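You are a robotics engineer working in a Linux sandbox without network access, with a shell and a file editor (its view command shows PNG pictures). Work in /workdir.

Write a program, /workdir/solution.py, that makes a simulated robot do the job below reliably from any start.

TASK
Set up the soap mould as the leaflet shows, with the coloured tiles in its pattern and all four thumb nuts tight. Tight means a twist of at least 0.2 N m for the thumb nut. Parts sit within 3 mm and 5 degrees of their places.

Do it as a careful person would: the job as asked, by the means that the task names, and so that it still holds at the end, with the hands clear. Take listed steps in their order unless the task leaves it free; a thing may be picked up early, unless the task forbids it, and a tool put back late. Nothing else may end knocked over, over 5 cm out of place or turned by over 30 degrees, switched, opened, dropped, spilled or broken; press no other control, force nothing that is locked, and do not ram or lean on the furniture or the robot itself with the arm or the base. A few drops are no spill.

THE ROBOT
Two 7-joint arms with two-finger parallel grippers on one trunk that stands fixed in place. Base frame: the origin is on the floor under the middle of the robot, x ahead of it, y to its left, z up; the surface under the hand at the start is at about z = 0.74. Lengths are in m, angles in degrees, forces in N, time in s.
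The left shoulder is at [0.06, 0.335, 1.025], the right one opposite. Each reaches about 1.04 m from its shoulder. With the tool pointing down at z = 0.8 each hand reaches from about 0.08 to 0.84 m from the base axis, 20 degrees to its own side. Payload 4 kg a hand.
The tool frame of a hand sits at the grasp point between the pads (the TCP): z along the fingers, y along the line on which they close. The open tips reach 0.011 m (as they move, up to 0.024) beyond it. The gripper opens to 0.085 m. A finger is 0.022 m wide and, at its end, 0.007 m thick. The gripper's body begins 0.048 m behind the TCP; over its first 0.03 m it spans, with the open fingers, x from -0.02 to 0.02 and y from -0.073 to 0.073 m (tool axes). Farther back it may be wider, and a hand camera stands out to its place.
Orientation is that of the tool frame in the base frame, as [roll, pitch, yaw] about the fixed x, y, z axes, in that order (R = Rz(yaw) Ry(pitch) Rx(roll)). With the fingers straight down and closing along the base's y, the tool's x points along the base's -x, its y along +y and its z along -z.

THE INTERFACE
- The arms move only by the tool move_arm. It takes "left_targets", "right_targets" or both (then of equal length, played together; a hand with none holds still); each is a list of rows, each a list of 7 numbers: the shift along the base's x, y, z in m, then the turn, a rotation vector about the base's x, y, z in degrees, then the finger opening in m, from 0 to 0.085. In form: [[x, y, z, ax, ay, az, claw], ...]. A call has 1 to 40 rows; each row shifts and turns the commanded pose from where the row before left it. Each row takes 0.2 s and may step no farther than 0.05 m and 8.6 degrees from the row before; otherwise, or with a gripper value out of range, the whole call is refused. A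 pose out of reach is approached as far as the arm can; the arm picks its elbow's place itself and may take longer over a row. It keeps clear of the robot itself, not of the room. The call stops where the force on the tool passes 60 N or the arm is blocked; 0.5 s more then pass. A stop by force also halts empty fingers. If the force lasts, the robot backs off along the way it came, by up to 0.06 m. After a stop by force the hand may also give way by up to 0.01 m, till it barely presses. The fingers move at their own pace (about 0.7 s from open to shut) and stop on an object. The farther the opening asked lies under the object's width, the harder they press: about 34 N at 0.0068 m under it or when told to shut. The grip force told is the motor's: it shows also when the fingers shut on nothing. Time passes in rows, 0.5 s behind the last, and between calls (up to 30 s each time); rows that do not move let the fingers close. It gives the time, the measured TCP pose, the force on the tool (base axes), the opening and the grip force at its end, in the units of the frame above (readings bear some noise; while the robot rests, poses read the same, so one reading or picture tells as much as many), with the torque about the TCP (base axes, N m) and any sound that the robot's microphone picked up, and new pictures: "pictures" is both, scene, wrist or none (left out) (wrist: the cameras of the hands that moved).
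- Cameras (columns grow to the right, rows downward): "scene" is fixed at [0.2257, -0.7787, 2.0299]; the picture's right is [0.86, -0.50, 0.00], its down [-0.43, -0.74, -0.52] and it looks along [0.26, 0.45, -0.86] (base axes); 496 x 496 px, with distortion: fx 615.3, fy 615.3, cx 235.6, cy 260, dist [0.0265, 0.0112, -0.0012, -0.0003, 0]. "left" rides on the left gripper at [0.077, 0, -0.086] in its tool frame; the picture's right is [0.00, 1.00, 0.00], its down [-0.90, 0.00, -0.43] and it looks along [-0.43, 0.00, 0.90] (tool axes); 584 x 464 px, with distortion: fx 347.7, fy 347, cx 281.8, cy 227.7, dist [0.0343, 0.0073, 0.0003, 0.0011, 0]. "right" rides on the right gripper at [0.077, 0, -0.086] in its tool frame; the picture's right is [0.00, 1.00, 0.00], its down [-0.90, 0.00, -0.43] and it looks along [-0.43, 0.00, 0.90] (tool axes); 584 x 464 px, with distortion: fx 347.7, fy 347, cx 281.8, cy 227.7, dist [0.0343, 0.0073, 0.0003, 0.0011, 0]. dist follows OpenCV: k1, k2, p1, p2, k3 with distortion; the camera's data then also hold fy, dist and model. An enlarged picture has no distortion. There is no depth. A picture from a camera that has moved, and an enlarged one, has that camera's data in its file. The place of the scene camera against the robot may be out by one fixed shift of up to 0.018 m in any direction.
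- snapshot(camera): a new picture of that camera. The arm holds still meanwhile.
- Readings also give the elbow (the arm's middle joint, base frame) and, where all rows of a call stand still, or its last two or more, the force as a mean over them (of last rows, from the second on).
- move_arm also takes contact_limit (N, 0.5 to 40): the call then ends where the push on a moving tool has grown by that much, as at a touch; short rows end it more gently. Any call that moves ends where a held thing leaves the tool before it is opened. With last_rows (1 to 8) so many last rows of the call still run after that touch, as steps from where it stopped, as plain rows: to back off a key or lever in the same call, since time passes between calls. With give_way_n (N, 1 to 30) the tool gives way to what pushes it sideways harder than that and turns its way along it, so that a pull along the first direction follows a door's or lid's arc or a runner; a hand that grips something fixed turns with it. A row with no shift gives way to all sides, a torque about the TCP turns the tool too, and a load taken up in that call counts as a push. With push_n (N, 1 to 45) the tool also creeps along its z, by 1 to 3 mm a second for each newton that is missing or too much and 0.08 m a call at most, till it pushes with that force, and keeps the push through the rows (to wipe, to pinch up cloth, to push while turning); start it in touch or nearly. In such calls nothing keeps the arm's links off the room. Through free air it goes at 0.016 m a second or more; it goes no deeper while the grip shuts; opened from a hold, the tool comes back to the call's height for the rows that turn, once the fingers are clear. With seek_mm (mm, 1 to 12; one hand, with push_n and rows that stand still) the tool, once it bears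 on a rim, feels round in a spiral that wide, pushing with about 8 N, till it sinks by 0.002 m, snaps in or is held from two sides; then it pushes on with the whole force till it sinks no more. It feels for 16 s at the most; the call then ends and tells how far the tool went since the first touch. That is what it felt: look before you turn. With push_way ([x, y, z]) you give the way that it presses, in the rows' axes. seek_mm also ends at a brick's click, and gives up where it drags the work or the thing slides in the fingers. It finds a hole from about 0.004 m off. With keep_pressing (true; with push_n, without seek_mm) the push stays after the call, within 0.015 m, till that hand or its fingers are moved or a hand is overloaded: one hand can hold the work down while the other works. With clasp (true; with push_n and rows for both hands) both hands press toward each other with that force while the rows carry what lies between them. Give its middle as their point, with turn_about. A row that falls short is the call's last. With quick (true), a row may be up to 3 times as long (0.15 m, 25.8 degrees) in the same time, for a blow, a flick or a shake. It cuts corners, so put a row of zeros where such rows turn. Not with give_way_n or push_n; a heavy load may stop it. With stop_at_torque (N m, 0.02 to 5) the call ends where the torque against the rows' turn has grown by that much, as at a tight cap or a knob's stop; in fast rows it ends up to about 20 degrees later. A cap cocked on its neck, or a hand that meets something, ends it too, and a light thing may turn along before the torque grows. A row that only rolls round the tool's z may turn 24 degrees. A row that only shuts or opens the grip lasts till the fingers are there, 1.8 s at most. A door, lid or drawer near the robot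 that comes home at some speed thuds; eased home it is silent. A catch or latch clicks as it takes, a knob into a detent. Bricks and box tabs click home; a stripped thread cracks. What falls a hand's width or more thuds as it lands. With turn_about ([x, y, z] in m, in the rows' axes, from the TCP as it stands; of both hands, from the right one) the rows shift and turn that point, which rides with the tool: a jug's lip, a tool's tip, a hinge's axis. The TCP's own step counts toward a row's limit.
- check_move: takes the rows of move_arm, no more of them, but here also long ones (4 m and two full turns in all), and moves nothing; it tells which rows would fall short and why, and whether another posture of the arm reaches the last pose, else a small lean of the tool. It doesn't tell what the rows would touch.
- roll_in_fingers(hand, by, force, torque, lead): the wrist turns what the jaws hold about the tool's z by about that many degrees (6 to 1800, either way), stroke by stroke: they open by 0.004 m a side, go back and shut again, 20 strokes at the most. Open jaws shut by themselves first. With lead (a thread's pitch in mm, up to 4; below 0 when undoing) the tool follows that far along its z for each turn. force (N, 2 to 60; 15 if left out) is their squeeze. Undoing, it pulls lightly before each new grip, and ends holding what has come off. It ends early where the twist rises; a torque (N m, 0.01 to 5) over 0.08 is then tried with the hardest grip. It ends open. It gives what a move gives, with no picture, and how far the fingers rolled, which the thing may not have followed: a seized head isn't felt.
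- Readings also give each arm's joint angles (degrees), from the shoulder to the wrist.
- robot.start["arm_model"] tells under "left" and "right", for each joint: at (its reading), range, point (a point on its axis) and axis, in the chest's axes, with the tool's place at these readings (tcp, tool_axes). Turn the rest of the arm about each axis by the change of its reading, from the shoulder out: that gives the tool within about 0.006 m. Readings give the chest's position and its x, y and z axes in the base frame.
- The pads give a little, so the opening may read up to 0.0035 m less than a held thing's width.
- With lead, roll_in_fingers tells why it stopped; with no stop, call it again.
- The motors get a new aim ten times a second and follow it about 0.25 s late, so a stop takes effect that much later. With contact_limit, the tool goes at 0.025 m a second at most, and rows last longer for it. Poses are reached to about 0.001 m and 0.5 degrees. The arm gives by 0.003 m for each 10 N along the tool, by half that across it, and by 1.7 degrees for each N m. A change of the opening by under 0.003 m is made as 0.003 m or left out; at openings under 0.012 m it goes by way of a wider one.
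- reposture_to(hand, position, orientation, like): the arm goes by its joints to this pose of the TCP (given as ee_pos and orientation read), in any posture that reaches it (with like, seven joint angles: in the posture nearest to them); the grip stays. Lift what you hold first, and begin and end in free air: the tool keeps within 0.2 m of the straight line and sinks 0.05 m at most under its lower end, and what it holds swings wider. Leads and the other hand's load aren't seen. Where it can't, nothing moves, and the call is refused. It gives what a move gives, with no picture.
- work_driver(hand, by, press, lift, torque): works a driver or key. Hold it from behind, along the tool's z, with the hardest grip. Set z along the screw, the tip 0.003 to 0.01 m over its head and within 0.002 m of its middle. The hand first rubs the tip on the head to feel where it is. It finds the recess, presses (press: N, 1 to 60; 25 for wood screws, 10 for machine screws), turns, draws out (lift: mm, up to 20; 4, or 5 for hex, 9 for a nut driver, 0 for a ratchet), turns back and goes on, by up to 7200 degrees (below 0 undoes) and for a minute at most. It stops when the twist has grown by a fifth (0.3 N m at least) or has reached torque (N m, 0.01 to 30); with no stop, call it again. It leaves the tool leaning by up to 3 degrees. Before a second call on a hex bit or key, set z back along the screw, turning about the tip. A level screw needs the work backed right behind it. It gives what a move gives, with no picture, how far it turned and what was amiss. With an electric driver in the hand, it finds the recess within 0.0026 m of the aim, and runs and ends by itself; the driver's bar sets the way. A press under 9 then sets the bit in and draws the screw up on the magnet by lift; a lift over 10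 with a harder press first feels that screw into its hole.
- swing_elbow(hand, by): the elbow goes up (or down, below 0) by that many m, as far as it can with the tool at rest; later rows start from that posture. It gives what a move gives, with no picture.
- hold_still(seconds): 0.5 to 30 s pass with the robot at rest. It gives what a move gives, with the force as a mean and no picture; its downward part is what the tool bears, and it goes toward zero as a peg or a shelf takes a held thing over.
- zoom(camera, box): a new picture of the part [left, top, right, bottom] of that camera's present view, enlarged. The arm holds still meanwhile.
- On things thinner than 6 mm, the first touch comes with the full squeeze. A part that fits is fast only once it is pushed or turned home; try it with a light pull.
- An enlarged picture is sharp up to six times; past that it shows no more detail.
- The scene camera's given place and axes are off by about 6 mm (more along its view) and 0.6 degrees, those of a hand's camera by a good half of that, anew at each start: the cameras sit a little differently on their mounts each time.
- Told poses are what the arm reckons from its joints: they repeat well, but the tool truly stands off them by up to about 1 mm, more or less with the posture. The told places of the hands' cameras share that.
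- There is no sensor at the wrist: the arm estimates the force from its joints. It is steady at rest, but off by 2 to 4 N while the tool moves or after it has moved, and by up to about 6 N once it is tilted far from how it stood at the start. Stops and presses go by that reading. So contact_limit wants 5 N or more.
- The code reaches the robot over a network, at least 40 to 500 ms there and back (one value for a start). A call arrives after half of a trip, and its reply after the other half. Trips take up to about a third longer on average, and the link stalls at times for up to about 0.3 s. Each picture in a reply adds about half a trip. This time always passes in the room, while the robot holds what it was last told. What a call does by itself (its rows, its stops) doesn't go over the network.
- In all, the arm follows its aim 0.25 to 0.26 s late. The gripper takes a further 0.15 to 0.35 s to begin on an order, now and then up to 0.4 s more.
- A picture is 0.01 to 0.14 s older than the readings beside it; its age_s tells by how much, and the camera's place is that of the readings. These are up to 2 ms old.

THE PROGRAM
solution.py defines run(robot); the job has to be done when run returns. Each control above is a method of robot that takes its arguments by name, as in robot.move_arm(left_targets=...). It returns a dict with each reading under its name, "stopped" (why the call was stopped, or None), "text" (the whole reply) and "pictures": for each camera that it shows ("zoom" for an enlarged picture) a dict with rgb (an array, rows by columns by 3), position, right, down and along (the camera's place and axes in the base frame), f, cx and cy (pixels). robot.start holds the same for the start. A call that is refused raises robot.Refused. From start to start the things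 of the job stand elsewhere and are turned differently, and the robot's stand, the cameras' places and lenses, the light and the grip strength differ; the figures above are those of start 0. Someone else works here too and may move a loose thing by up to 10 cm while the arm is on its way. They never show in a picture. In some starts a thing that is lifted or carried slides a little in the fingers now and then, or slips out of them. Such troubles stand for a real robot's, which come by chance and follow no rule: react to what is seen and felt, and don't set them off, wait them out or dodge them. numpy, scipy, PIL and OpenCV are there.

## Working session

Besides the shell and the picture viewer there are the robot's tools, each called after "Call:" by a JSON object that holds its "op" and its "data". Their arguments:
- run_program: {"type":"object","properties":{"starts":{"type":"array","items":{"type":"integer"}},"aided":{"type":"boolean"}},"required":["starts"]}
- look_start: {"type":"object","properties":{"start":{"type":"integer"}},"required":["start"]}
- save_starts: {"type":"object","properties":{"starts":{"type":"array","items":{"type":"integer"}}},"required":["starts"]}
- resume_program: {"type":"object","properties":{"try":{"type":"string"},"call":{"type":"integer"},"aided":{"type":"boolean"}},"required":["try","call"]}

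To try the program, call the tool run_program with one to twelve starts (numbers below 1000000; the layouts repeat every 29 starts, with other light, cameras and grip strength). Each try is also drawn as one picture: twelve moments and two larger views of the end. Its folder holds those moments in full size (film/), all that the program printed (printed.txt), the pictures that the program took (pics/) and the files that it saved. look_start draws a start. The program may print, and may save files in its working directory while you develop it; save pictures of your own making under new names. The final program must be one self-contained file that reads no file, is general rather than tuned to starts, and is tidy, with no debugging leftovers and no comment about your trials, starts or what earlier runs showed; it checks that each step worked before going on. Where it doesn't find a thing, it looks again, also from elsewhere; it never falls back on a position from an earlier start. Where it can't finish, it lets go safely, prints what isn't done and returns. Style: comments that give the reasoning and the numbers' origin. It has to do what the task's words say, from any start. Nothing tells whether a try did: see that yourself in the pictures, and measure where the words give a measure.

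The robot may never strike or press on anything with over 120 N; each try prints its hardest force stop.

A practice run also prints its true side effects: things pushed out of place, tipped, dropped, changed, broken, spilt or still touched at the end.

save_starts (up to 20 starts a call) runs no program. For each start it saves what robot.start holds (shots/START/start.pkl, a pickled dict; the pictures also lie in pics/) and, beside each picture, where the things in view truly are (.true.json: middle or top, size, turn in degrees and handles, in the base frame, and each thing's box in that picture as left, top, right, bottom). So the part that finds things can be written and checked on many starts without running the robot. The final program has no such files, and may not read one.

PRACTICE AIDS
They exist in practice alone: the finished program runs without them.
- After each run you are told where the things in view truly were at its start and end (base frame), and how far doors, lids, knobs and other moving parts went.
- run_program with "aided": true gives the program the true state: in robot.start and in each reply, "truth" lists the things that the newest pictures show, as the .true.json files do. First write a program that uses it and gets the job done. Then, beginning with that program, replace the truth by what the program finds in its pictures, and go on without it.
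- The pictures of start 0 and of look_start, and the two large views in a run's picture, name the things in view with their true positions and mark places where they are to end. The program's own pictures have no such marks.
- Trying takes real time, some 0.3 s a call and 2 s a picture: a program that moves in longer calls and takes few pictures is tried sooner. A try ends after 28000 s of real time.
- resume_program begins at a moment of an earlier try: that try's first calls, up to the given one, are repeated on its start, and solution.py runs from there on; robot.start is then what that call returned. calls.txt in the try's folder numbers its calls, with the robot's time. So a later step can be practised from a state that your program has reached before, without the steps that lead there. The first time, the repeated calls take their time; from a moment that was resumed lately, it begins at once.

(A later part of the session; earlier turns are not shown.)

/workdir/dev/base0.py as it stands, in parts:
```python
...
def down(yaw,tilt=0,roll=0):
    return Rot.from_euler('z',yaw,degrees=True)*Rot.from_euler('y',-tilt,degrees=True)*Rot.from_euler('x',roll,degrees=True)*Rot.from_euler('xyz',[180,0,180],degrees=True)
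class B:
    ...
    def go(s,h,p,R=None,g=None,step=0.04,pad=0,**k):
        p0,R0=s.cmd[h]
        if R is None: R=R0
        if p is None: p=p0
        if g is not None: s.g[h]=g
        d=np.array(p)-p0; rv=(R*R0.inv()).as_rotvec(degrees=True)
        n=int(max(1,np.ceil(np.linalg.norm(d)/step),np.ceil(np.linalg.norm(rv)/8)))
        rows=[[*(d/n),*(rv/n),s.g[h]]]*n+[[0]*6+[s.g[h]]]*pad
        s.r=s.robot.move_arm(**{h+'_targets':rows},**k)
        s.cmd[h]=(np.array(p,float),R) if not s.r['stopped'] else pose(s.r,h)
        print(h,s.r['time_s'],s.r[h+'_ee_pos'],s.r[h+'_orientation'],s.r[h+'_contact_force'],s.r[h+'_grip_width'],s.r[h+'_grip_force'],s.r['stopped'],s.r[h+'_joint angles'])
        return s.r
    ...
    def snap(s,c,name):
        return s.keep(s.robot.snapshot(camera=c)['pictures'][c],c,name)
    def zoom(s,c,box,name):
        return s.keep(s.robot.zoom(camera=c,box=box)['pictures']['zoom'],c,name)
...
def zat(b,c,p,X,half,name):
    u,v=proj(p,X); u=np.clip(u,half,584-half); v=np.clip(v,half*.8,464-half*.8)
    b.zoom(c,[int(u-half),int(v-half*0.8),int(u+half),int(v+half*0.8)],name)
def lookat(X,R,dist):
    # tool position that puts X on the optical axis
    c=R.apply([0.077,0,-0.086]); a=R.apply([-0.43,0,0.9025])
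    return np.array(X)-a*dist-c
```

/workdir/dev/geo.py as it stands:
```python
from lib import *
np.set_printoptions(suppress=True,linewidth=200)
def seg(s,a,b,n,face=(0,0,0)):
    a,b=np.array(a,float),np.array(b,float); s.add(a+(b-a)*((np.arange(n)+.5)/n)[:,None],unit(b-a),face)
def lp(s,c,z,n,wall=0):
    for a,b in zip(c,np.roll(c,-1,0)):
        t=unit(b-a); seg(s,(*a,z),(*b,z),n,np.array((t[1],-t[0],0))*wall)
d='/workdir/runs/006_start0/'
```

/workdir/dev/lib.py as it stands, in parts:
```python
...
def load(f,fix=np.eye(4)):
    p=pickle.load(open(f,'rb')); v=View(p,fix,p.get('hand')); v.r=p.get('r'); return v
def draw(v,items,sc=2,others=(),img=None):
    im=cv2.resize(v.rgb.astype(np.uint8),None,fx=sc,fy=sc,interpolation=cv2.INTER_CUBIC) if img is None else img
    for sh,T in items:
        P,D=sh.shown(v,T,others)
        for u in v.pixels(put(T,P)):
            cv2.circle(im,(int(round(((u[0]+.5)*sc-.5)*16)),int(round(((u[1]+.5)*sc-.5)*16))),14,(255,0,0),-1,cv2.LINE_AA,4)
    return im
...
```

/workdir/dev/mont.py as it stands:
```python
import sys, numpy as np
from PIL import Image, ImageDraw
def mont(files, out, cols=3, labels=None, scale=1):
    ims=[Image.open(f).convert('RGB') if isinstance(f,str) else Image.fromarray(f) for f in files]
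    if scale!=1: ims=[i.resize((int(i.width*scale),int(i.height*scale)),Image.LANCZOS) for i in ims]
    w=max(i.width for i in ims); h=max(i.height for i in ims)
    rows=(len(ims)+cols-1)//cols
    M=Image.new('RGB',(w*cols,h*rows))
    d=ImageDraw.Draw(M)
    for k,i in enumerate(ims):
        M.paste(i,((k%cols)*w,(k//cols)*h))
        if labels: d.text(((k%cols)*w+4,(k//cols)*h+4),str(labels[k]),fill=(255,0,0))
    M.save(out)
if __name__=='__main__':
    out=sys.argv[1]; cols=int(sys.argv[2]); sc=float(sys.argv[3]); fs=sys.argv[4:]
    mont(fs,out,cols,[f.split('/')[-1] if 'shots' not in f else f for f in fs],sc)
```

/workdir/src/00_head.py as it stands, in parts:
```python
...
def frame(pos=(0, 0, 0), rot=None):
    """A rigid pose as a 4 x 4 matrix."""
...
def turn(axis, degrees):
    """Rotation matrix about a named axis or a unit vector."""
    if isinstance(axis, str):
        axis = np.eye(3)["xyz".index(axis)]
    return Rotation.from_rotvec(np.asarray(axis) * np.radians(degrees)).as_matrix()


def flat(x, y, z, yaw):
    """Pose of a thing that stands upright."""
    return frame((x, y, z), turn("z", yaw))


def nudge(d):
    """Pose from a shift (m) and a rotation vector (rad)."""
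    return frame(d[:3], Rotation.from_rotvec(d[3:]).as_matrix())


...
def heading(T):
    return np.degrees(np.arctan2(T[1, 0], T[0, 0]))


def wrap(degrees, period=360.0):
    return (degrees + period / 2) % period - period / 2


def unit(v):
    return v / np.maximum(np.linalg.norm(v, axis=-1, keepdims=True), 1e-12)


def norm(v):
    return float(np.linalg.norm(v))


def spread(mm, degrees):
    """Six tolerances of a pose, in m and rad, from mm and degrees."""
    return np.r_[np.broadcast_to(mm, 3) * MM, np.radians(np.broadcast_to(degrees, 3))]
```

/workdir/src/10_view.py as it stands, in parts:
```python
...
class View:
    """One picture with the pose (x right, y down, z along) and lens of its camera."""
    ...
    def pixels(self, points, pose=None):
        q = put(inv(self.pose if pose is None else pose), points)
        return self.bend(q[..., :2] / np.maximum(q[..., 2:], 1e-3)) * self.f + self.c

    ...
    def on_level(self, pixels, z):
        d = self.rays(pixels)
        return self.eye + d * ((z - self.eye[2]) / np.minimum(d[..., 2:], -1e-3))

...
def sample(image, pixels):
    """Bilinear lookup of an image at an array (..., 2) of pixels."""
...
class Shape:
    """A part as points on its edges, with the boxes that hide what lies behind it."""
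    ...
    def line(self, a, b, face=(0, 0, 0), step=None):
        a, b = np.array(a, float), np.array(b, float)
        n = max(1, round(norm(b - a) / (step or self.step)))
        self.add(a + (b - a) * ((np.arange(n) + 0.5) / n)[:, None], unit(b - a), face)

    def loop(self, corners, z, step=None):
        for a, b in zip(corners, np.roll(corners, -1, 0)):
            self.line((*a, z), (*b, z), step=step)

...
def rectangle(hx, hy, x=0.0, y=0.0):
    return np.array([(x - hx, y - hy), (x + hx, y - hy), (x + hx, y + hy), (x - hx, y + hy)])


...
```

View /workdir/dev/v/a.png

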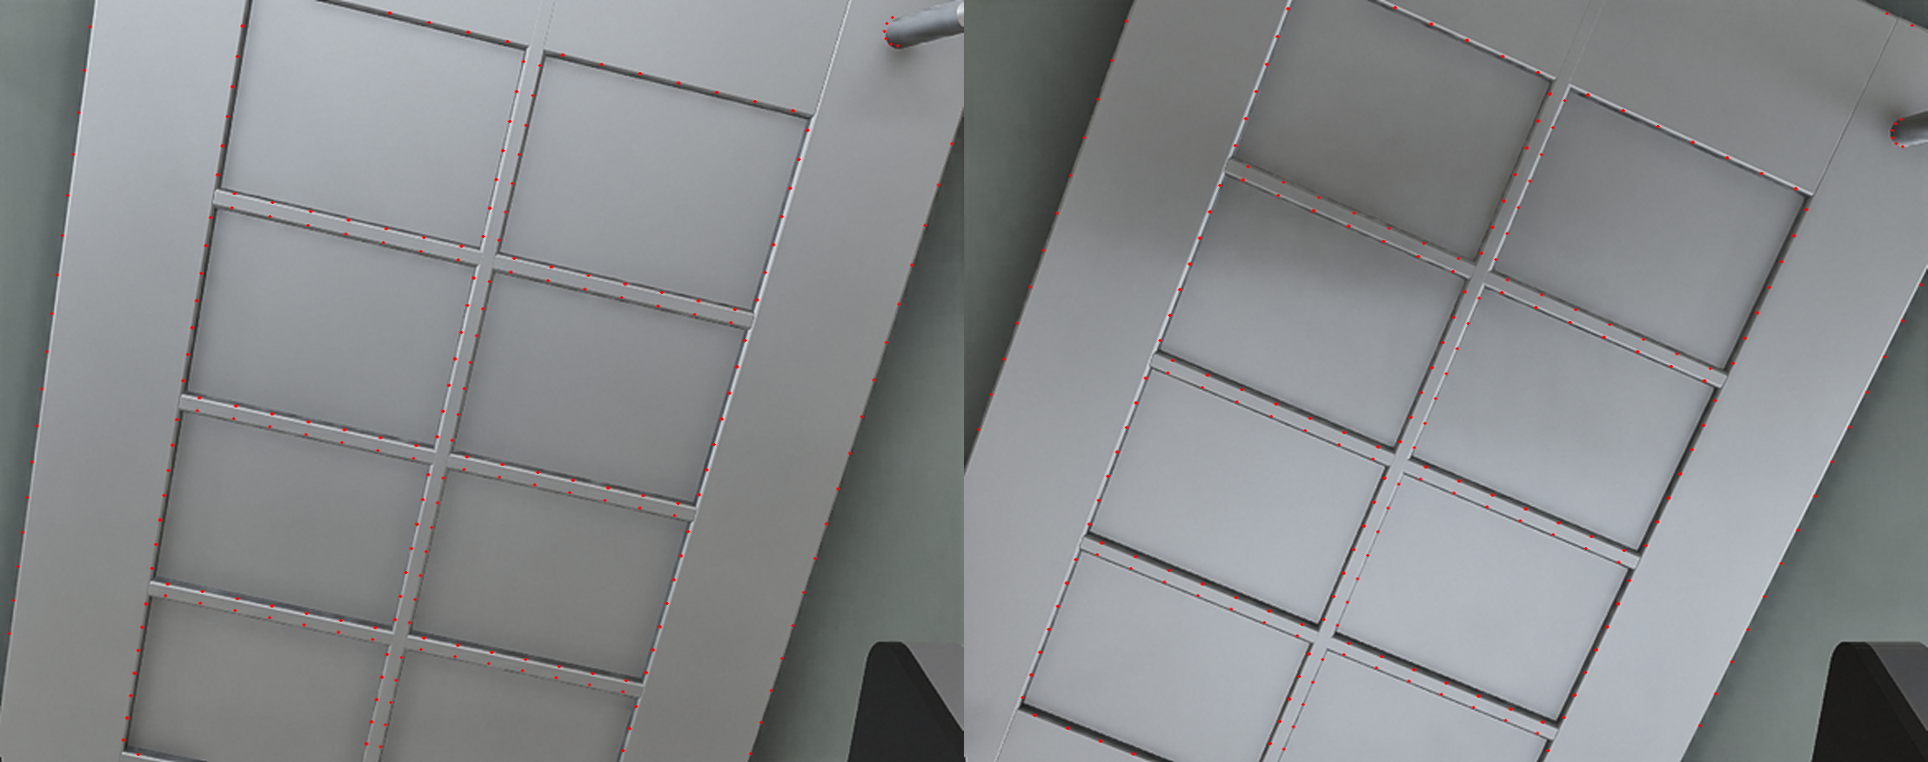

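```bash
cd /workdir; cat dev/base0.py > solution.py; sed -i 's/^        print(h,s.r/        if s.n: print(h,s.r/' solution.py dev/base0.py; cat >> solution.py <<'E'
def loc(c,yaw,p):
    return np.array(c)+Rot.from_euler('z',yaw,degrees=True).apply(p)
def run(robot):
    b=B(robot)
    b.go('left',[0.5,0.45,1.05])
    X=[0.583,-0.012,0.752]
    R=down(-103,-25.5); b.go('right',lookat(loc(X,167,[0,0,0]),R,0.3),R,pad=3,g=0.085); p=b.snap('right','B')
    for i,x in enumerate((-.11,-.04,.04,.11)):
        for j,y in enumerate((-.065,0,.065)):
            zat(b,'right',p,loc(X,167,[x,y,0]),49,f'B{i}{j}')
    b.go('right',[0.45,-0.35,1.0])
    R=down(-90,-25.5); b.go('right',lookat([0.49,-0.29,0.75],R,0.16),R,pad=3); r=robot.snapshot(camera='right'); p=r['pictures']['right']
    print([t for t in r.get('truth',[]) if 'nut' in t['name']][:1])
    b.zoom('right',[182,148,382,308],'N')
    X=[0.539,0.249,0.78]
    R=down(-12+180,-25.5); b.go('left',[0.5,0.3,1.05],down(90,0)); b.go('left',lookat(X,R,0.25),R,pad=3); p=b.snap('left','S')
    for i,x in enumerate((-.1,-.035,.035,.1)): zat(b,'left',p,loc(X,-102,[x,0,0]),55,f'S{i}')
    X=[0.608,0.25,0.77]
    R=down(0,20); b.go('left',[0.5,0.3,1.05],down(90,0)); b.go('left',lookat(X,R,0.25),R,pad=3); r=robot.snapshot(camera='left'); p=b.snap('left','L')
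    print([t for t in r.get('truth',[]) if 'long' in t['name'] or 'rack' in t['name']])
    for i,x in enumerate((-.06,0,.06)): zat(b,'left',p,loc(X,90,[x,0,0]),55,f'L{i}')
    b.go('left',[0.5,0.45,1.05],down(90,0))
    # drag the base by a stud
    b.n=1
    S=loc([0.5826,-0.012,0.0],167,[0.111,0.0733,0])
    b.go('right',S+[0,0,0.9],down(-90,0),g=0.03)
    b.go('right',S+[0,0,0.785])
    b.go('right',None,g=0.0,pad=4)
    for k in range(4): b.go('right',S+[-0.02*(k+1),-0.01*(k+1),0.785],step=0.005)
    b.go('right',None,g=0.03,pad=3)
    b.go('right',S+[-0.08,-0.04,0.95]); b.snap('right','after')
E
```

```text
(no output)
```

Call:
{"op": "run_program", "data": {"starts": [0], "aided": true}}

```text
start 0: the program ran to its end; ended at 58 s after 44 calls; force stops 0; side effects: none; picture: runs/007_start0/film.png
truly, at the start (base frame, m): soap mould base middle [0.583, -0.012, 0.772], turned 167.0 degrees; mould tile middle [0.497, -0.527, 0.749], turned 55.0 degrees; mould tile middle [0.671, -0.603, 0.749], turned -153.0 degrees; mould tile middle [0.742, -0.368, 0.749], turned -177.0 degrees; mould tile middle [0.656, -0.463, 0.749], turned -55.0 degrees; mould tile middle [0.594, -0.214, 0.749], turned -95.0 degrees; mould tile middle [0.84, -0.412, 0.749], turned -33.0 degrees; mould tile middle [0.809, -0.142, 0.749], turned 132.0 degrees; mould tile middle [0.716, -0.186, 0.749], turned 157.0 degrees; grooved side middle [0.539, 0.249, 0.76], turned -102.0 degrees; grooved side middle [0.447, 0.309, 0.76], turned -102.0 degrees; end board middle [0.773, 0.401, 0.76], turned 45.0 degrees; end board middle [0.628, 0.467, 0.76], turned -97.0 degrees; short divider middle [0.704, 0.25, 0.768], turned 0.0 degrees; short divider middle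 [0.704, 0.208, 0.768], turned 0.0 degrees; short divider middle [0.704, 0.166, 0.768], turned 0.0 degrees
truly, at the end (base frame, m): soap mould base middle [0.506, -0.045, 0.772], turned 167.0 degrees; mould tile middle [0.497, -0.527, 0.749], turned 55.0 degrees; mould tile middle [0.671, -0.603, 0.749], turned -153.0 degrees; mould tile middle [0.742, -0.368, 0.749], turned -177.0 degrees; mould tile middle [0.656, -0.463, 0.749], turned -55.0 degrees; mould tile middle [0.594, -0.214, 0.749], turned -95.0 degrees; mould tile middle [0.84, -0.412, 0.749], turned -33.0 degrees; mould tile middle [0.809, -0.142, 0.749], turned 132.0 degrees; mould tile middle [0.716, -0.186, 0.749], turned 157.0 degrees; grooved side middle [0.539, 0.249, 0.76], turned -102.0 degrees; grooved side middle [0.447, 0.309, 0.76], turned -102.0 degrees; end board middle [0.773, 0.401, 0.76], turned 45.0 degrees; end board middle [0.628, 0.467, 0.76], turned -97.0 degrees; short divider middle [0.704, 0.25, 0.768], turned 0.0 degrees; short divider middle [0.704, 0.208, 0.768], turned 0.0 degrees; short divider middle [0.704, 0.166, 0.768], turned 0.0 degrees
[]
[]
right 42.9 [0.4579, -0.0571, 0.9007] [179.8, 0.1, 89.9] [-1.2, -1.0, 1.1] 0.03 0.2 None [9.0, 38.4, -41.9, 90.9, 28.4, 61.6, 31.5]
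right 44.2 [0.4583, -0.0567, 0.7851] [-179.9, 0.0, 90.0] [1.3, -0.2, 0.8] 0.03 0.1 None [12.4, 48.4, -35.8, 97.1, 36.7, 46.9, 25.0]
right 46.5 [0.459, -0.0572, 0.7857] [180.0, 0.0, 90.0] [3.1, -0.6, 0.7] 0.0059 33.9 None [12.3, 48.3, -35.8, 97.2, 36.8, 46.7, 24.9]
right 48.2 [0.4415, -0.0672, 0.7849] [179.6, -0.2, 89.9] [7.7, 3.5, 0.1] 0.0059 33.3 None [12.1, 46.3, -35.3, 101.9, 37.4, 43.6, 23.0]
right 49.9 [0.4218, -0.0765, 0.7847] [179.6, -0.3, 89.8] [8.5, 3.4, -1.2] 0.0059 33.7 None [12.1, 44.4, -34.8, 106.3, 37.8, 40.8, 21.1]
right 51.6 [0.4013, -0.0866, 0.7851] [179.6, -0.3, 89.8] [7.5, 2.8, -0.8] 0.0059 33.0 None [12.1, 42.4, -34.5, 110.8, 38.2, 38.1, 19.3]
right 53.3 [0.3817, -0.0965, 0.7855] [179.6, -0.3, 89.9] [7.2, 2.1, 0.2] 0.0059 32.8 None [12.3, 40.6, -34.1, 114.8, 38.7, 35.7, 17.6]
right 55.7 [0.3816, -0.0965, 0.7856] [179.7, -0.3, 89.9] [0.0, -0.5, -0.3] 0.03 0.0 None [12.3, 40.6, -34.1, 114.8, 38.6, 35.8, 17.6]
right 57.5 [0.3776, -0.0975, 0.9505] [179.9, 0.1, 89.9] [0.7, -0.1, -1.4] 0.03 0.1 None [1.6, 24.7, -47.9, 103.2, 20.9, 61.4, 32.7]
```

```bash
cd /workdir/dev
cat >> geo.py <<'E'
def ortho(vs,T,xr,yr,res=0.1e-3,plane='xy'):
    xs=np.arange(xr[0],xr[1],res); ys=np.arange(yr[0],yr[1],res)
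    X,Y=np.meshgrid(xs,ys); P=np.stack([X,Y,0*X] if plane=='xy' else [X,0*X,Y],-1)
    acc=np.zeros(X.shape+(3,),np.float32); best=np.zeros(X.shape)
    for v in vs:
        u=v.pixels(put(T,P)); w=np.minimum(u,v.size-1-u).min(-1)
        im=sample(v.rgb,u); m=w>best; acc[m]=im[m]; best[m]=w[m]
    return acc,xs,ys
def edges(prof,xs,thr=0.01):
    g=np.linalg.norm(np.gradient(ndimage.gaussian_filter1d(np.log(prof+25),1,axis=0),axis=0),axis=1); sg=np.sign(np.gradient(prof.mean(1)))
    k=[i for i in range(1,len(g)-1) if g[i]>g[i-1] and g[i]>=g[i+1] and g[i]>thr]
    return ' '.join('%.2f%s%d'%(xs[i]*1000,'+' if sg[i]>0 else '-',g[i]*100) for i in k)
E
cat > t_geo.py <<'E'
from geo import *
d='/workdir/runs/007_start0/'
fx=nudge(np.r_[np.array([2.6,3.66,7.])*1e-3,np.radians([.13,0,.2])])
vs=[load(d+f'B{i}{j}.pkl',fx) for i in range(4) for j in range(3)]
s=Shape(.004); s.loop(rectangle(.132,.092),0)
T,q,n=fit(vs,s,flat(.583,-.012,.752,167),spread([6,6,6],[.0,.0,1.5])); 
T,q,n=fit(vs,s,T,spread([2,2,3],[.5,.5,.5]),search=False); print(T.round(4),q,n, put(inv(T),vs[0].eye))
im,xs,ys=ortho(vs,T,(-.138,.138),(-.098,.098))
for y in(-.03,.03):
    m=abs(ys-y)<.015; print('x prof',edges(im[m].mean(0),xs))
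for x in(-.022,.022):
    m=abs(xs-x)<.012; print('y prof',edges(im[:,m].mean(1),ys))
Image=__import__('PIL.Image').Image
cv2.imwrite('v/a.png',cv2.resize(im[::-1,:,::-1],None,fx=.6,fy=.6,interpolation=cv2.INTER_AREA))
pickle.dump(T,open('Tb.pkl','wb'))
E
python3 t_geo.py
```

```text
[[-0.9739 -0.2271  0.0013  0.5824]
 [ 0.2271 -0.9739 -0.0001 -0.0123]
 [ 0.0013  0.0002  1.      0.7548]
 [ 0.      0.      0.      1.    ]] 0.7827868852459017 244 [-0.00319293  0.00278689  0.29137598]
x prof -136.80-1 -133.00-1 -132.60+15 -92.10+12 -91.40-16 -90.90+2 -90.30+5 -74.90-1 -49.50-2 -48.90-16 -48.60+9 -48.10+9 -45.50+11 -44.90-19 -44.10+10 -3.20-5 -2.50-9 -2.10+8 -1.50+12 1.10+5 1.60-19 2.00+21 43.20-7 43.70-16 44.30+7 45.10+16 48.20-20 48.50+28 89.40-6 89.90-24 90.80+9 91.60+16 132.00-17 132.40+3
x prof -133.20-1 -132.70+18 -132.20+4 -92.10+14 -91.50-18 -91.00+4 -90.30+3 -74.60-1 -49.60-2 -49.00-7 -48.60+4 -48.20+9 -45.60+10 -45.00-19 -44.50+8 -44.20+6 -3.10-5 -2.50-11 -2.10+7 -1.50+15 1.00+4 1.60-22 2.00+25 43.20-6 43.70-23 44.30+10 45.10+17 48.20-25 48.50+33 69.20-2 89.40-5 89.90-29 90.80+9 91.60+18 132.10-23 132.40+6
y prof -93.20+73 -92.40-2 -92.00+15 -91.40+9 -61.60+9 -60.70-21 -60.00+6 -3.10-1 -2.30-17 -2.00+6 -1.50+12 1.30+7 1.90-19 2.30+5 33.70+6 59.50-4 60.00-15 60.70+8 61.40+12 91.50+6 92.00-26 93.70+1 96.20+1 97.40-94
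y prof -93.30+76 -92.40-2 -92.00+16 -91.40+12 -61.60+8 -60.70-20 -60.00+10 -29.20+6 -2.90-1 -2.30-28 -1.40+17 1.30+4 2.00-18 2.30+11 33.60-2 59.50-3 60.10-25 61.40+17 91.50+3 92.00-24 92.60+1 93.60+1 97.30-96[ WARN:0@8.304] global loadsave.cpp:1063 imwrite_ Unsupported depth image for selected encoder is fallbacked to CV_8U.
```

View /workdir/dev/v/a.png

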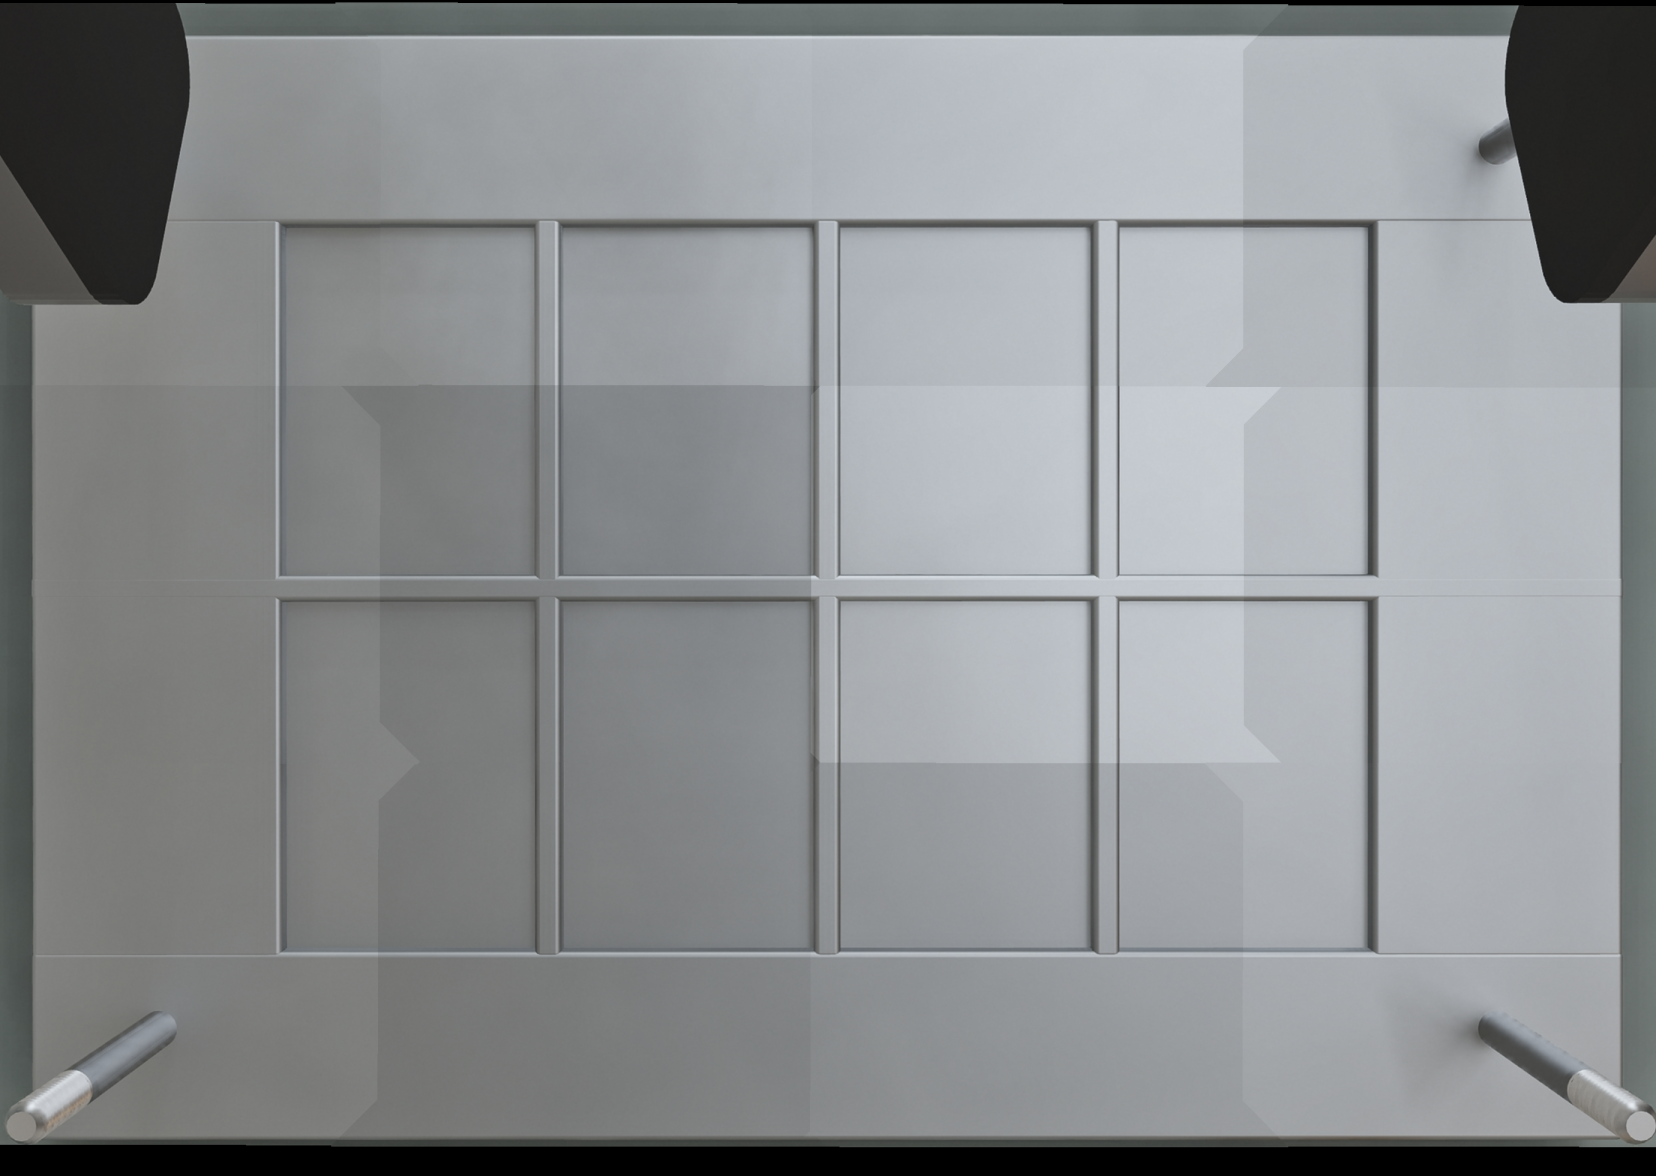

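```bash
cd /workdir/dev; cat > t_geo2.py <<'E'
from geo import *
d='/workdir/runs/007_start0/'
vs=[load(d+f'S{i}.pkl') for i in range(4)]
s=Shape(.004); s.line((-.12,.01,0),(.12,.01,0)); s.line((-.12,-.01,0),(.12,-.01,0)); s.line((-.12,-.01,0),(-.12,.01,0),step=.001); s.line((.12,-.01,0),(.12,.01,0),step=.001)
T,q,n=fit(vs,s,flat(.539,.249,.78,-102),spread([8,8,10],[.0,.0,1.5])); print(T.round(4),q,n, put(inv(T),vs[0].eye))
im,xs,ys=ortho(vs,T,(-.126,.126),(-.016,.016))
for y in(-.0075,.0075,0.0025,-.0025):
    m=abs(ys-y)<.0008; print('x prof',y,edges(im[m].mean(0),xs,.025))
for x in(-.111,-.097,-.046,0,.02,.097,.111):
    m=abs(xs-x)<.0008; print('y prof',x,edges(im[:,m].mean(1),ys,.025))
a=im[::-1]
vs=[load(d+f'L{i}.pkl') for i in range(3)]
s=Shape(.004); s.line((-.09,0,0),(.09,0,0)); s.line((-.09,0,.04),(.09,0,.04)); s.line((-.09,0,0),(-.09,0,.04)); s.line((.09,0,0),(.09,0,.04))
T,q,n=fit(vs,s,flat(.606,.25,.748,90),spread([8,8,8],[1,0,1.5])); print(T.round(4),q,n, put(inv(T),vs[0].eye))
im,xs,ys=ortho(vs,T,(-.126,.126),(-.006,.05),plane='xz')
for y in(.001,.012,0.03):
    m=abs(ys-y)<.0005; print('x prof',y,edges(im[m].mean(0),xs,.025))
for x in(0,.02):
    m=abs(xs-x)<.0008; print('z prof',x,edges(im[:,m].mean(1),ys,.025))
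b=im[::-1]
fx=nudge(np.r_[np.array([2.6,3.66,8.])*1e-3,np.radians([.13,0,.2])])
v=load(d+'N.pkl',fx); c=v.on_level(v.size/2,.754)
im,xs,ys=ortho([v],frame(c),(-.126,.126),(-.03,.03))
cv2.imwrite('v/a.png',cv2.resize(np.vstack([a,b,im[::-1]]).astype(np.uint8)[:,:,::-1],None,fx=.75,fy=.75,interpolation=cv2.INTER_AREA))
E
python3 t_geo2.py
```

```text
[[-0.2095  0.9778  0.      0.5357]
 [-0.9778 -0.2095  0.      0.2507]
 [ 0.      0.      1.      0.7762]
 [ 0.      0.      0.      1.    ]] 0.9333333333333333 180 [-0.00007936  0.00076992  0.25265466]
x prof -0.0075 -119.90+8 -119.20+3 -102.30+2 -101.10-11 -100.60-7 -89.80+25 -89.20+4 -49.80+4 -48.80-14 -48.20-8 -47.50-2 -43.50+28 -42.60+3 -3.80+3 -2.80-15 -2.30-21 0.30-4 1.70-2 2.20+23 2.80+6 3.40+4 42.40+2 43.30-45 48.50+13 68.50+3 89.70-49 101.10+12 119.80-21
x prof 0.0075 -120.00+12 0.40-4 68.60+4 119.60+4 120.00-20
x prof 0.0025 -120.00+14 -114.30+2 -113.60-15 -112.30-3 -112.00-4 -111.30-3 -110.90-4 -110.10-3 -109.50-5 -108.10-4 -107.40-3 -106.60+63 0.40-4 68.60+4 106.00+3 106.60-69 111.00+3 112.10+2 112.40+2 113.70+21 119.60+3 120.00-23
x prof -0.0025 -120.00+12 0.40-4 68.60+3 119.60+3 120.00-25
y prof -0.111 -10.10+9 -4.70+8 -1.00-18 3.20+3 4.20+2 6.00+15 10.00-14
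y prof -0.097 -9.60+9 -8.90-9 -5.10+36 10.00-30
y prof -0.046 -9.30+7 -8.60-9 -5.10+39 10.00-30
y prof 0 -8.30-5 -7.60-5 -6.80-2 -6.30-2 -5.10+42 10.10-27
y prof 0.02 -10.10+15 -9.50+2 -4.70+3 10.00-29
y prof 0.097 -9.30-13 -5.10+45 10.00-24
y prof 0.111 -10.00+11 -9.50+4 -4.70+2 -1.10-22 0.40-3 1.00-2 2.40+3 4.20+3 4.70+3 6.00+18 9.70-10 10.00+8
[[-0.0019 -1.      0.0079  0.605 ]
 [ 1.     -0.0019  0.      0.2458]
 [ 0.      0.0079  1.      0.7564]
 [ 0.      0.      0.      1.    ]] 0.6587301587301587 126 [0.00264401 0.17481313 0.18848898]
x prof 0.001 -98.80+66 -83.70-2 -83.20+29 -75.50-7 -55.90-10 -55.20+5 -53.10-5 -52.70+2 -51.90+4 -50.30+2 -49.00+3 -43.90-24 -42.80+5 -38.40+16 -27.20-4 0.50-23 2.80+2 6.10+17 34.40+6 44.90-19 50.50+16 59.90-12 60.80+2 62.00-4 62.40+7 63.20-3 81.70-5 82.20+7 89.90-17 90.30+2 106.20-65
x prof 0.012 -95.80+79 -83.30+24 -43.80-16 -42.70-19 -39.50+2 -38.70+42 -26.30-3 0.90-30 2.80-2 5.70+46 6.20-5 33.40+6 45.20-26 49.30+33 49.90+7 50.70-8 90.00-24 103.10-60
x prof 0.03 -90.80+80 -89.10-8 -83.40+32 -24.80-4 31.90+7 90.10-25 95.80+6 98.00-76
z prof 0 -1.20-4 0.10+9 18.30+2 36.40+6 40.00-61 41.20-5 49.70+12
z prof 0.02 -1.40+24 36.40+6 40.00-59 41.20-5 49.60+14
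```

View /workdir/dev/v/a.png

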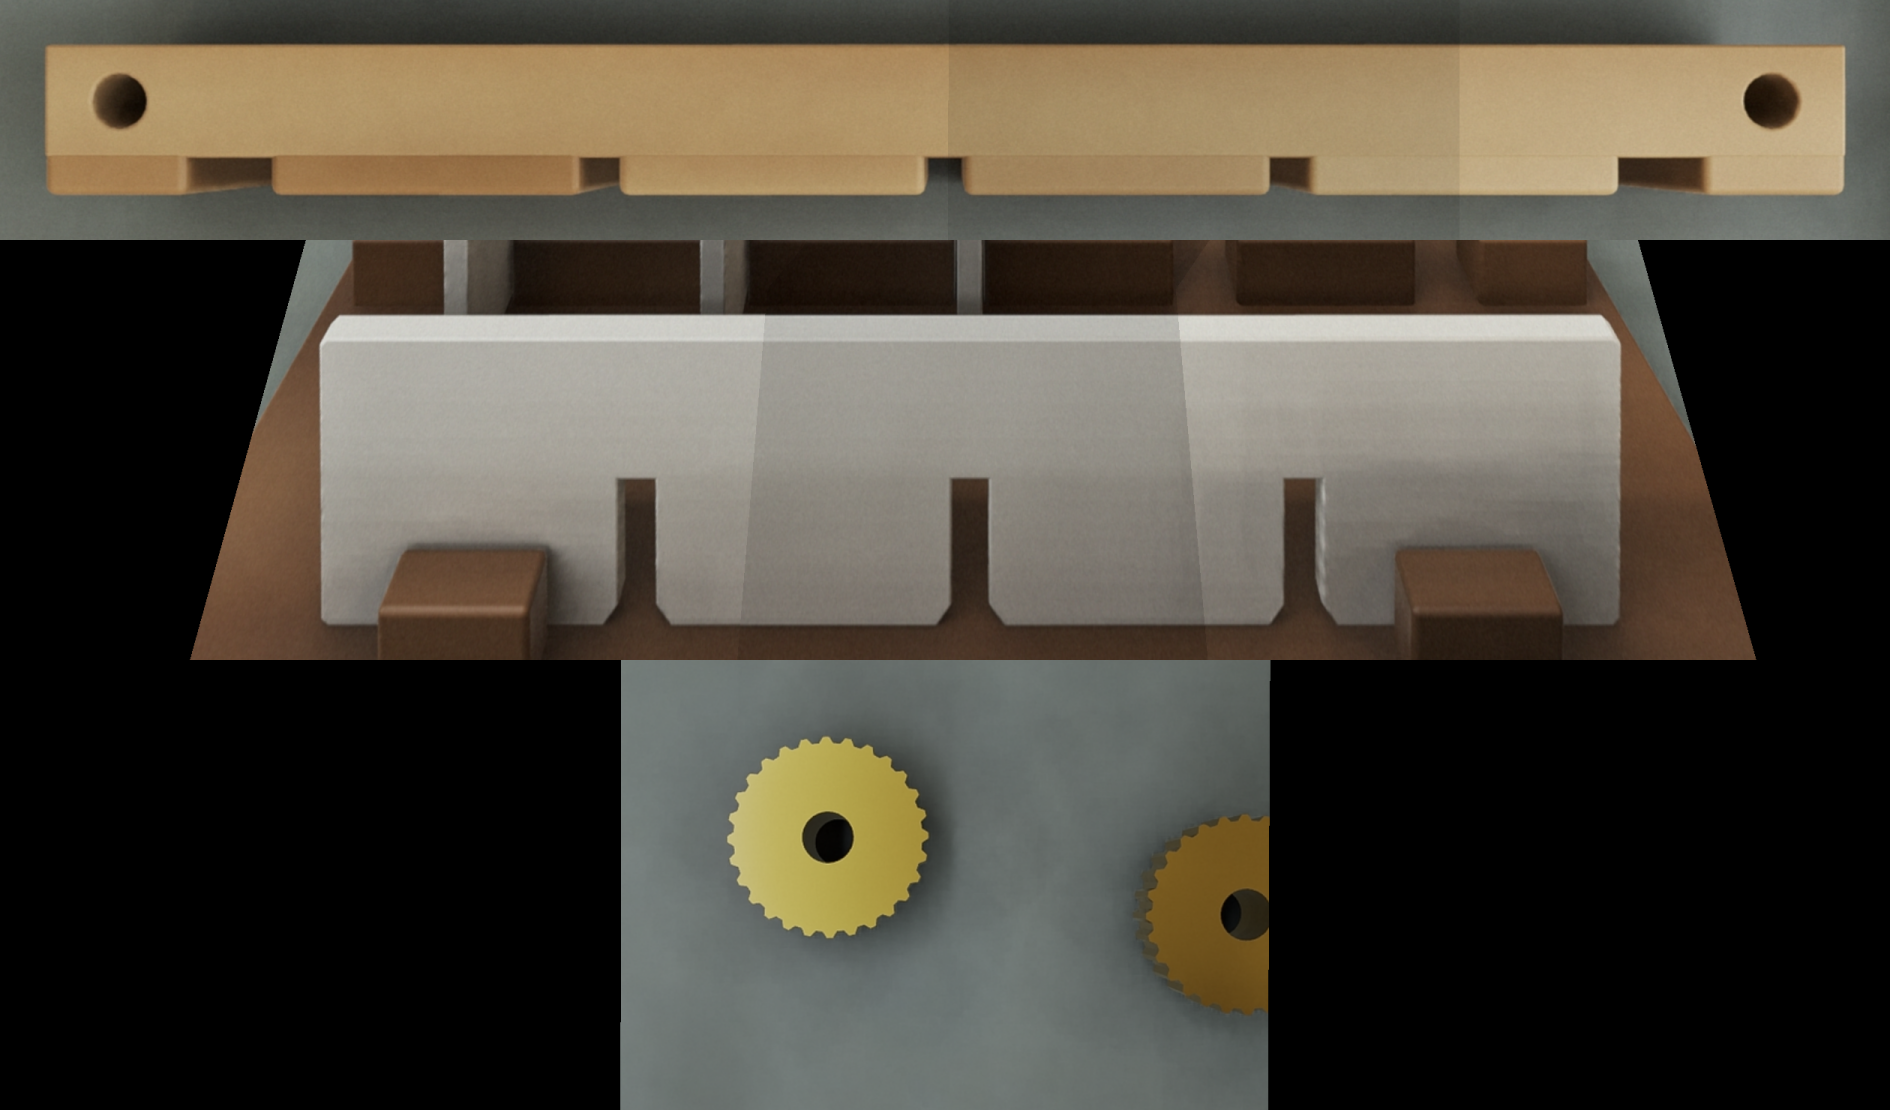

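```bash
cd /workdir
cat > src/30_arm.py <<'E'


# -------------------------------------------------------------------- arms

POINT_DOWN = np.diag([-1.0, 1.0, -1.0])   # fingers down, camera on the robot's side
WRIST = 0.3095      # TCP to the wrist joint (arm model)
REACH = 0.722       # shoulder to wrist: 0.735 fully stretched, less a margin for the elbow
LENS = frame((0.077, 0, -0.086), unit(np.array([[0, 1, 0], [-0.9025, 0, -0.4307],
                                                [-0.4307, 0, 0.9025]])).T)


class Trouble(Exception):
    """A step did not work out; the text says how."""


def leaning(twist, lean=(0.0, 0.0)):
    """Tool axes: turned about the vertical, then the tips swung along lean (x, y; degrees)."""
    swing = Rotation.from_rotvec([lean[1], -lean[0], 0], degrees=True).as_matrix()
    return swing @ turn("z", twist) @ POINT_DOWN


def twist_and_lean(T):
    z = T[:3, 2]
    lean = unit(z[:2]) * np.degrees(np.arccos(np.clip(-z[2], -1, 1)))
    return heading(leaning(0).dot(leaning(0, lean).T @ T[:3, :3]).T @ np.diag([1, 1, 1]) * [[1], [1], [1]]), lean


def tip_depth(opening):
    """How far the finger tips reach past the TCP: they swing forward as they close."""
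    return np.interp(opening, [0.0, 0.02, 0.04, 0.06, 0.085], [0.024, 0.0235, 0.0215, 0.018, 0.011])


class Arm:
    """One arm: keeps the commanded pose and turns poses into rows."""

    def __init__(self, link, hand):
        self.link, self.hand = link, hand
        self.side = 1 if hand == "left" else -1
        self.shoulder = np.array(link.last["chest position"]) + (0.06, 0.335 * self.side, 0)
        self.aim = self.pose
        self.claw = min(self.opening, 0.085)
        self.fix = np.eye(4)       # from the camera as it is told to the camera as it sits

    def reading(self, name):
        return np.array(self.link.last[f"{self.hand}_{name}"], float)

    @property
    def pose(self):
        rot = Rotation.from_euler("xyz", self.reading("orientation"), degrees=True)
        return frame(self.reading("ee_pos"), rot.as_matrix())

    @property
    def opening(self):
        return float(self.reading("grip_width"))

    @property
    def force(self):
        return self.reading("contact_force")

    def stretch(self, T):
        return norm(T[:3, 3] - WRIST * T[:3, 2] - self.shoulder)

    def bearing(self, point):
        d = np.asarray(point)[:2] - self.shoulder[:2]
        return np.degrees(np.arctan2(d[1], d[0]))

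    def wound(self, T):
        """Twist of T counted from the middle of the last joint's range (+-175 degrees).

        In the middle the camera faces away from the forearm, which comes in
        about 15 degrees from the side, as the elbow is carried outward."""
        return wrap(twist_and_lean(T)[0] - self.bearing(T[:3, 3]) - 165 * self.side)

    def reaches(self, T, margin=0.0):
        return self.stretch(T) < REACH - margin and abs(self.wound(T)) < 145

    def rows(self, T, claw, step, rate=8.0):
        """Rows from the commanded pose to T; the wrist turns the way its joint allows."""
        (t0, l0), (t1, l1) = twist_and_lean(self.aim), twist_and_lean(T)
        middle = self.bearing(T[:3, 3]) + 165 * self.side
        t1 = middle + wrap(t1 - middle)
        t0 = self.twist + wrap(t0 - self.twist)
        if abs(wrap(t1 - t0)) < 12 and abs(t0 - middle) < 200:
            t1 = t0 + wrap(t1 - t0)
        angle = abs(t1 - t0) + norm(l1 - l0)
        n = int(max(1, np.ceil(norm(T[:3, 3] - self.aim[:3, 3]) / step), np.ceil(angle / rate)))
        rows, start = [], self.aim
        for k in np.arange(1, n + 1) / n:
            to = frame(start[:3, 3] + k * (T[:3, 3] - start[:3, 3]),
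                       leaning(t0 + k * (t1 - t0), l0 + k * (l1 - l0)))
            spin = Rotation.from_matrix(to[:3, :3] @ self.aim[:3, :3].T).as_rotvec(degrees=True)
            rows.append([*(to[:3, 3] - self.aim[:3, 3]), *spin, claw])
            self.aim = to
        self.twist = t1
        return rows

    def play(self, rows, **options):
        """Run rows; returns why the arm was stopped, or None."""
        for i in range(0, len(rows), 40):
            part = [[float(x) for x in row] for row in rows[i:i + 40]]
            stopped = self.link.call("move_arm", **{f"{self.hand}_targets": part}, **options)["stopped"]
            if stopped:
                break
        if stopped or "push_n" in options:
            self.aim = self.pose
        return stopped

    def go(self, *poses, claw=None, step=0.045, rest=0, **options):
        """Move through poses; returns why the arm was stopped, or None."""
        self.claw = self.claw if claw is None else claw
        joint = self.reading("joint angles")[6]
        self.twist = self.bearing(self.aim[:3, 3]) + self.side * (165 - joint)
        rows = [row for T in poses for row in self.rows(T, self.claw, step)]
        return self.play(rows + [[0, 0, 0, 0, 0, 0, self.claw]] * rest, **options)

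    def view(self, picture):
        view = View(picture, self.fix, self.hand)
        view.tool, view.opening = self.pose, self.opening
        return view

    def look(self, box=None):
        if box is None:
            return self.view(self.link.call("snapshot", camera=self.hand)["pictures"][self.hand])
        return self.view(self.link.call("zoom", camera=self.hand, box=[int(x) for x in box])["pictures"]["zoom"])

    def facing(self, point, rot, distance, row=0.0):
        """Tool pose whose camera sees a point from a distance, row degrees below the middle."""
        camera = rot @ LENS[:3, :3]
        ray = camera @ turn("x", -row) @ UP
        return frame(np.asarray(point) - distance * ray - rot @ LENS[:3, 3], rot)


class Link:
    """The robot's calls, with the newest readings kept."""

    def __init__(self, robot):
        self.robot, self.last = robot, dict(robot.start)

    def call(self, name, **arguments):
        try:
            reply = getattr(self.robot, name)(**arguments)
        except self.robot.Refused as refusal:
            raise Trouble(f"{name} was refused: {refusal}") from None
        self.last.update(reply)
        return reply
E
python3 - <<'E'
import re
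s=open('/workdir/src/30_arm.py').read()
s=s.replace("    return heading(leaning(0).dot(leaning(0, lean).T @ T[:3, :3]).T @ np.diag([1, 1, 1]) * [[1], [1], [1]]), lean","    return heading(POINT_DOWN @ leaning(0, lean).T @ T[:3, :3] @ POINT_DOWN), lean")
open('/workdir/src/30_arm.py','w').write(s)
E
cd dev; python3 -c "
from lib import *
for t,l in [(30,(10,-5)),(-120,(0,0)),(170,(-60,30))]: print(twist_and_lean(frame((0,0,0),leaning(t,l))), leaning(t,l)[:,2].round(2))
print(LENS.round(3))"
cat > harness.py <<'E'


# ---- dev harness
import pickle as _pickle, time as _time
class _Spy:
    def __init__(s,robot):
        s._r=robot; s.start=robot.start; s.Refused=robot.Refused; s.n=0; s.f=open('calls.log','w'); s.last=dict(robot.start); s.tag=''
        _pickle.dump(dict(robot.start),open('start.pkl','wb'))
    def __getattr__(s,name):
        def f(**k):
            r=getattr(s._r,name)(**k); s.n+=1; s.last.update(r)
            h='left' if ('left_targets' in k or k.get('hand')=='left' or k.get('camera')=='left') else 'right'
            o={a:(b if not a.endswith('targets') else len(b)) for a,b in k.items()}
            L=s.last
            s.f.write(f"{s.n} t={L['time_s']} {name} {o} -> {L[h+'_ee_pos']} {L[h+'_orientation']} F{L[h+'_contact_force']} T{L[h+'_ft_torque']} w{L[h+'_grip_width']} g{L[h+'_grip_force']} q7={L[h+'_joint angles'][6]} {r.get('stopped') or ''}")
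            ex={a:b for a,b in r.items() if a not in s.start and a not in('truth',) and 'allow a turn' not in a}
            s.f.write(f" {ex if ex else ''}\n"); s.f.flush()
            for c,p in r.get('pictures',{}).items():
                p=dict(p); p['hand']=h; p['r']={a:b for a,b in L.items() if a not in('pictures','text','arm_model')}
                p['png']=cv2.imencode('.png',p.pop('rgb'))[1]
                _pickle.dump(p,open(f'p{s.n:04d}.pkl','wb'))
            return r
        return f
_run=run
_spy=None
def note(*a):
    _spy.f.write('   # '+' '.join(str(np.round(x,4).tolist() if isinstance(x,(np.ndarray,np.floating,float)) else x) for x in a)+'\n'); _spy.f.flush()
def run(robot):
    global _spy
    _spy=_Spy(robot); t=_time.time()
    try: _run(_spy)
    finally: note('real time',_time.time()-t)
E
python3 - <<'E'
s=open('/workdir/dev/lib.py').read()
s=s.replace("p=pickle.load(open(f,'rb')); v=View(p,fix,p.get('hand')); v.r=p.get('r'); return v","""p=pickle.load(open(f,'rb'))
    if 'png' in p: p['rgb']=cv2.imdecode(p['png'],1)
    v=View(p,fix,p.get('hand')); v.r=p.get('r')
    if v.r:
        h=v.hand; v.opening=v.r[h+'_grip_width']; v.tool=frame(v.r[h+'_ee_pos'],Rotation.from_euler('xyz',v.r[h+'_orientation'],degrees=True).as_matrix())
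    return v
def note(*a): pass""")
open('/workdir/dev/lib.py','w').write(s)
E
cat > collect.py <<'E'
def run(robot):
    link=Link(robot); arms={h:Arm(link,h) for h in HANDS}
    def park(a): a.go(frame((0.38,0.5*a.side,1.08),leaning(90*a.side)))
    for a in arms.values(): park(a)
    for a in arms.values():
        R=leaning(90*a.side,(0,-12*a.side))
        for y in (0.46,0.23,0.0):
            a.go(a.facing((0.6,y*a.side,0.74),R,0.42,-13.5),rest=1); a.look()
        if a.hand=='right':
            a.go(frame((0.62,-0.1,1.08),leaning(0,(30,0))),rest=1); a.look()
        park(a)
E
cat ../src/[0-8]*.py collect.py harness.py > ../solution.py
```

```text
(np.float64(29.999999999999996), array([10., -5.])) [ 0.17 -0.09 -0.98]
(np.float64(-119.99999999999999), array([0., 0.])) [ 0.  0. -1.]
(np.float64(170.0), array([-60.,  30.])) [-0.82  0.41 -0.39]
[[ 0.    -0.902 -0.431  0.077]
 [ 1.     0.     0.     0.   ]
 [ 0.    -0.431  0.902 -0.086]
 [ 0.     0.     0.     1.   ]]
```

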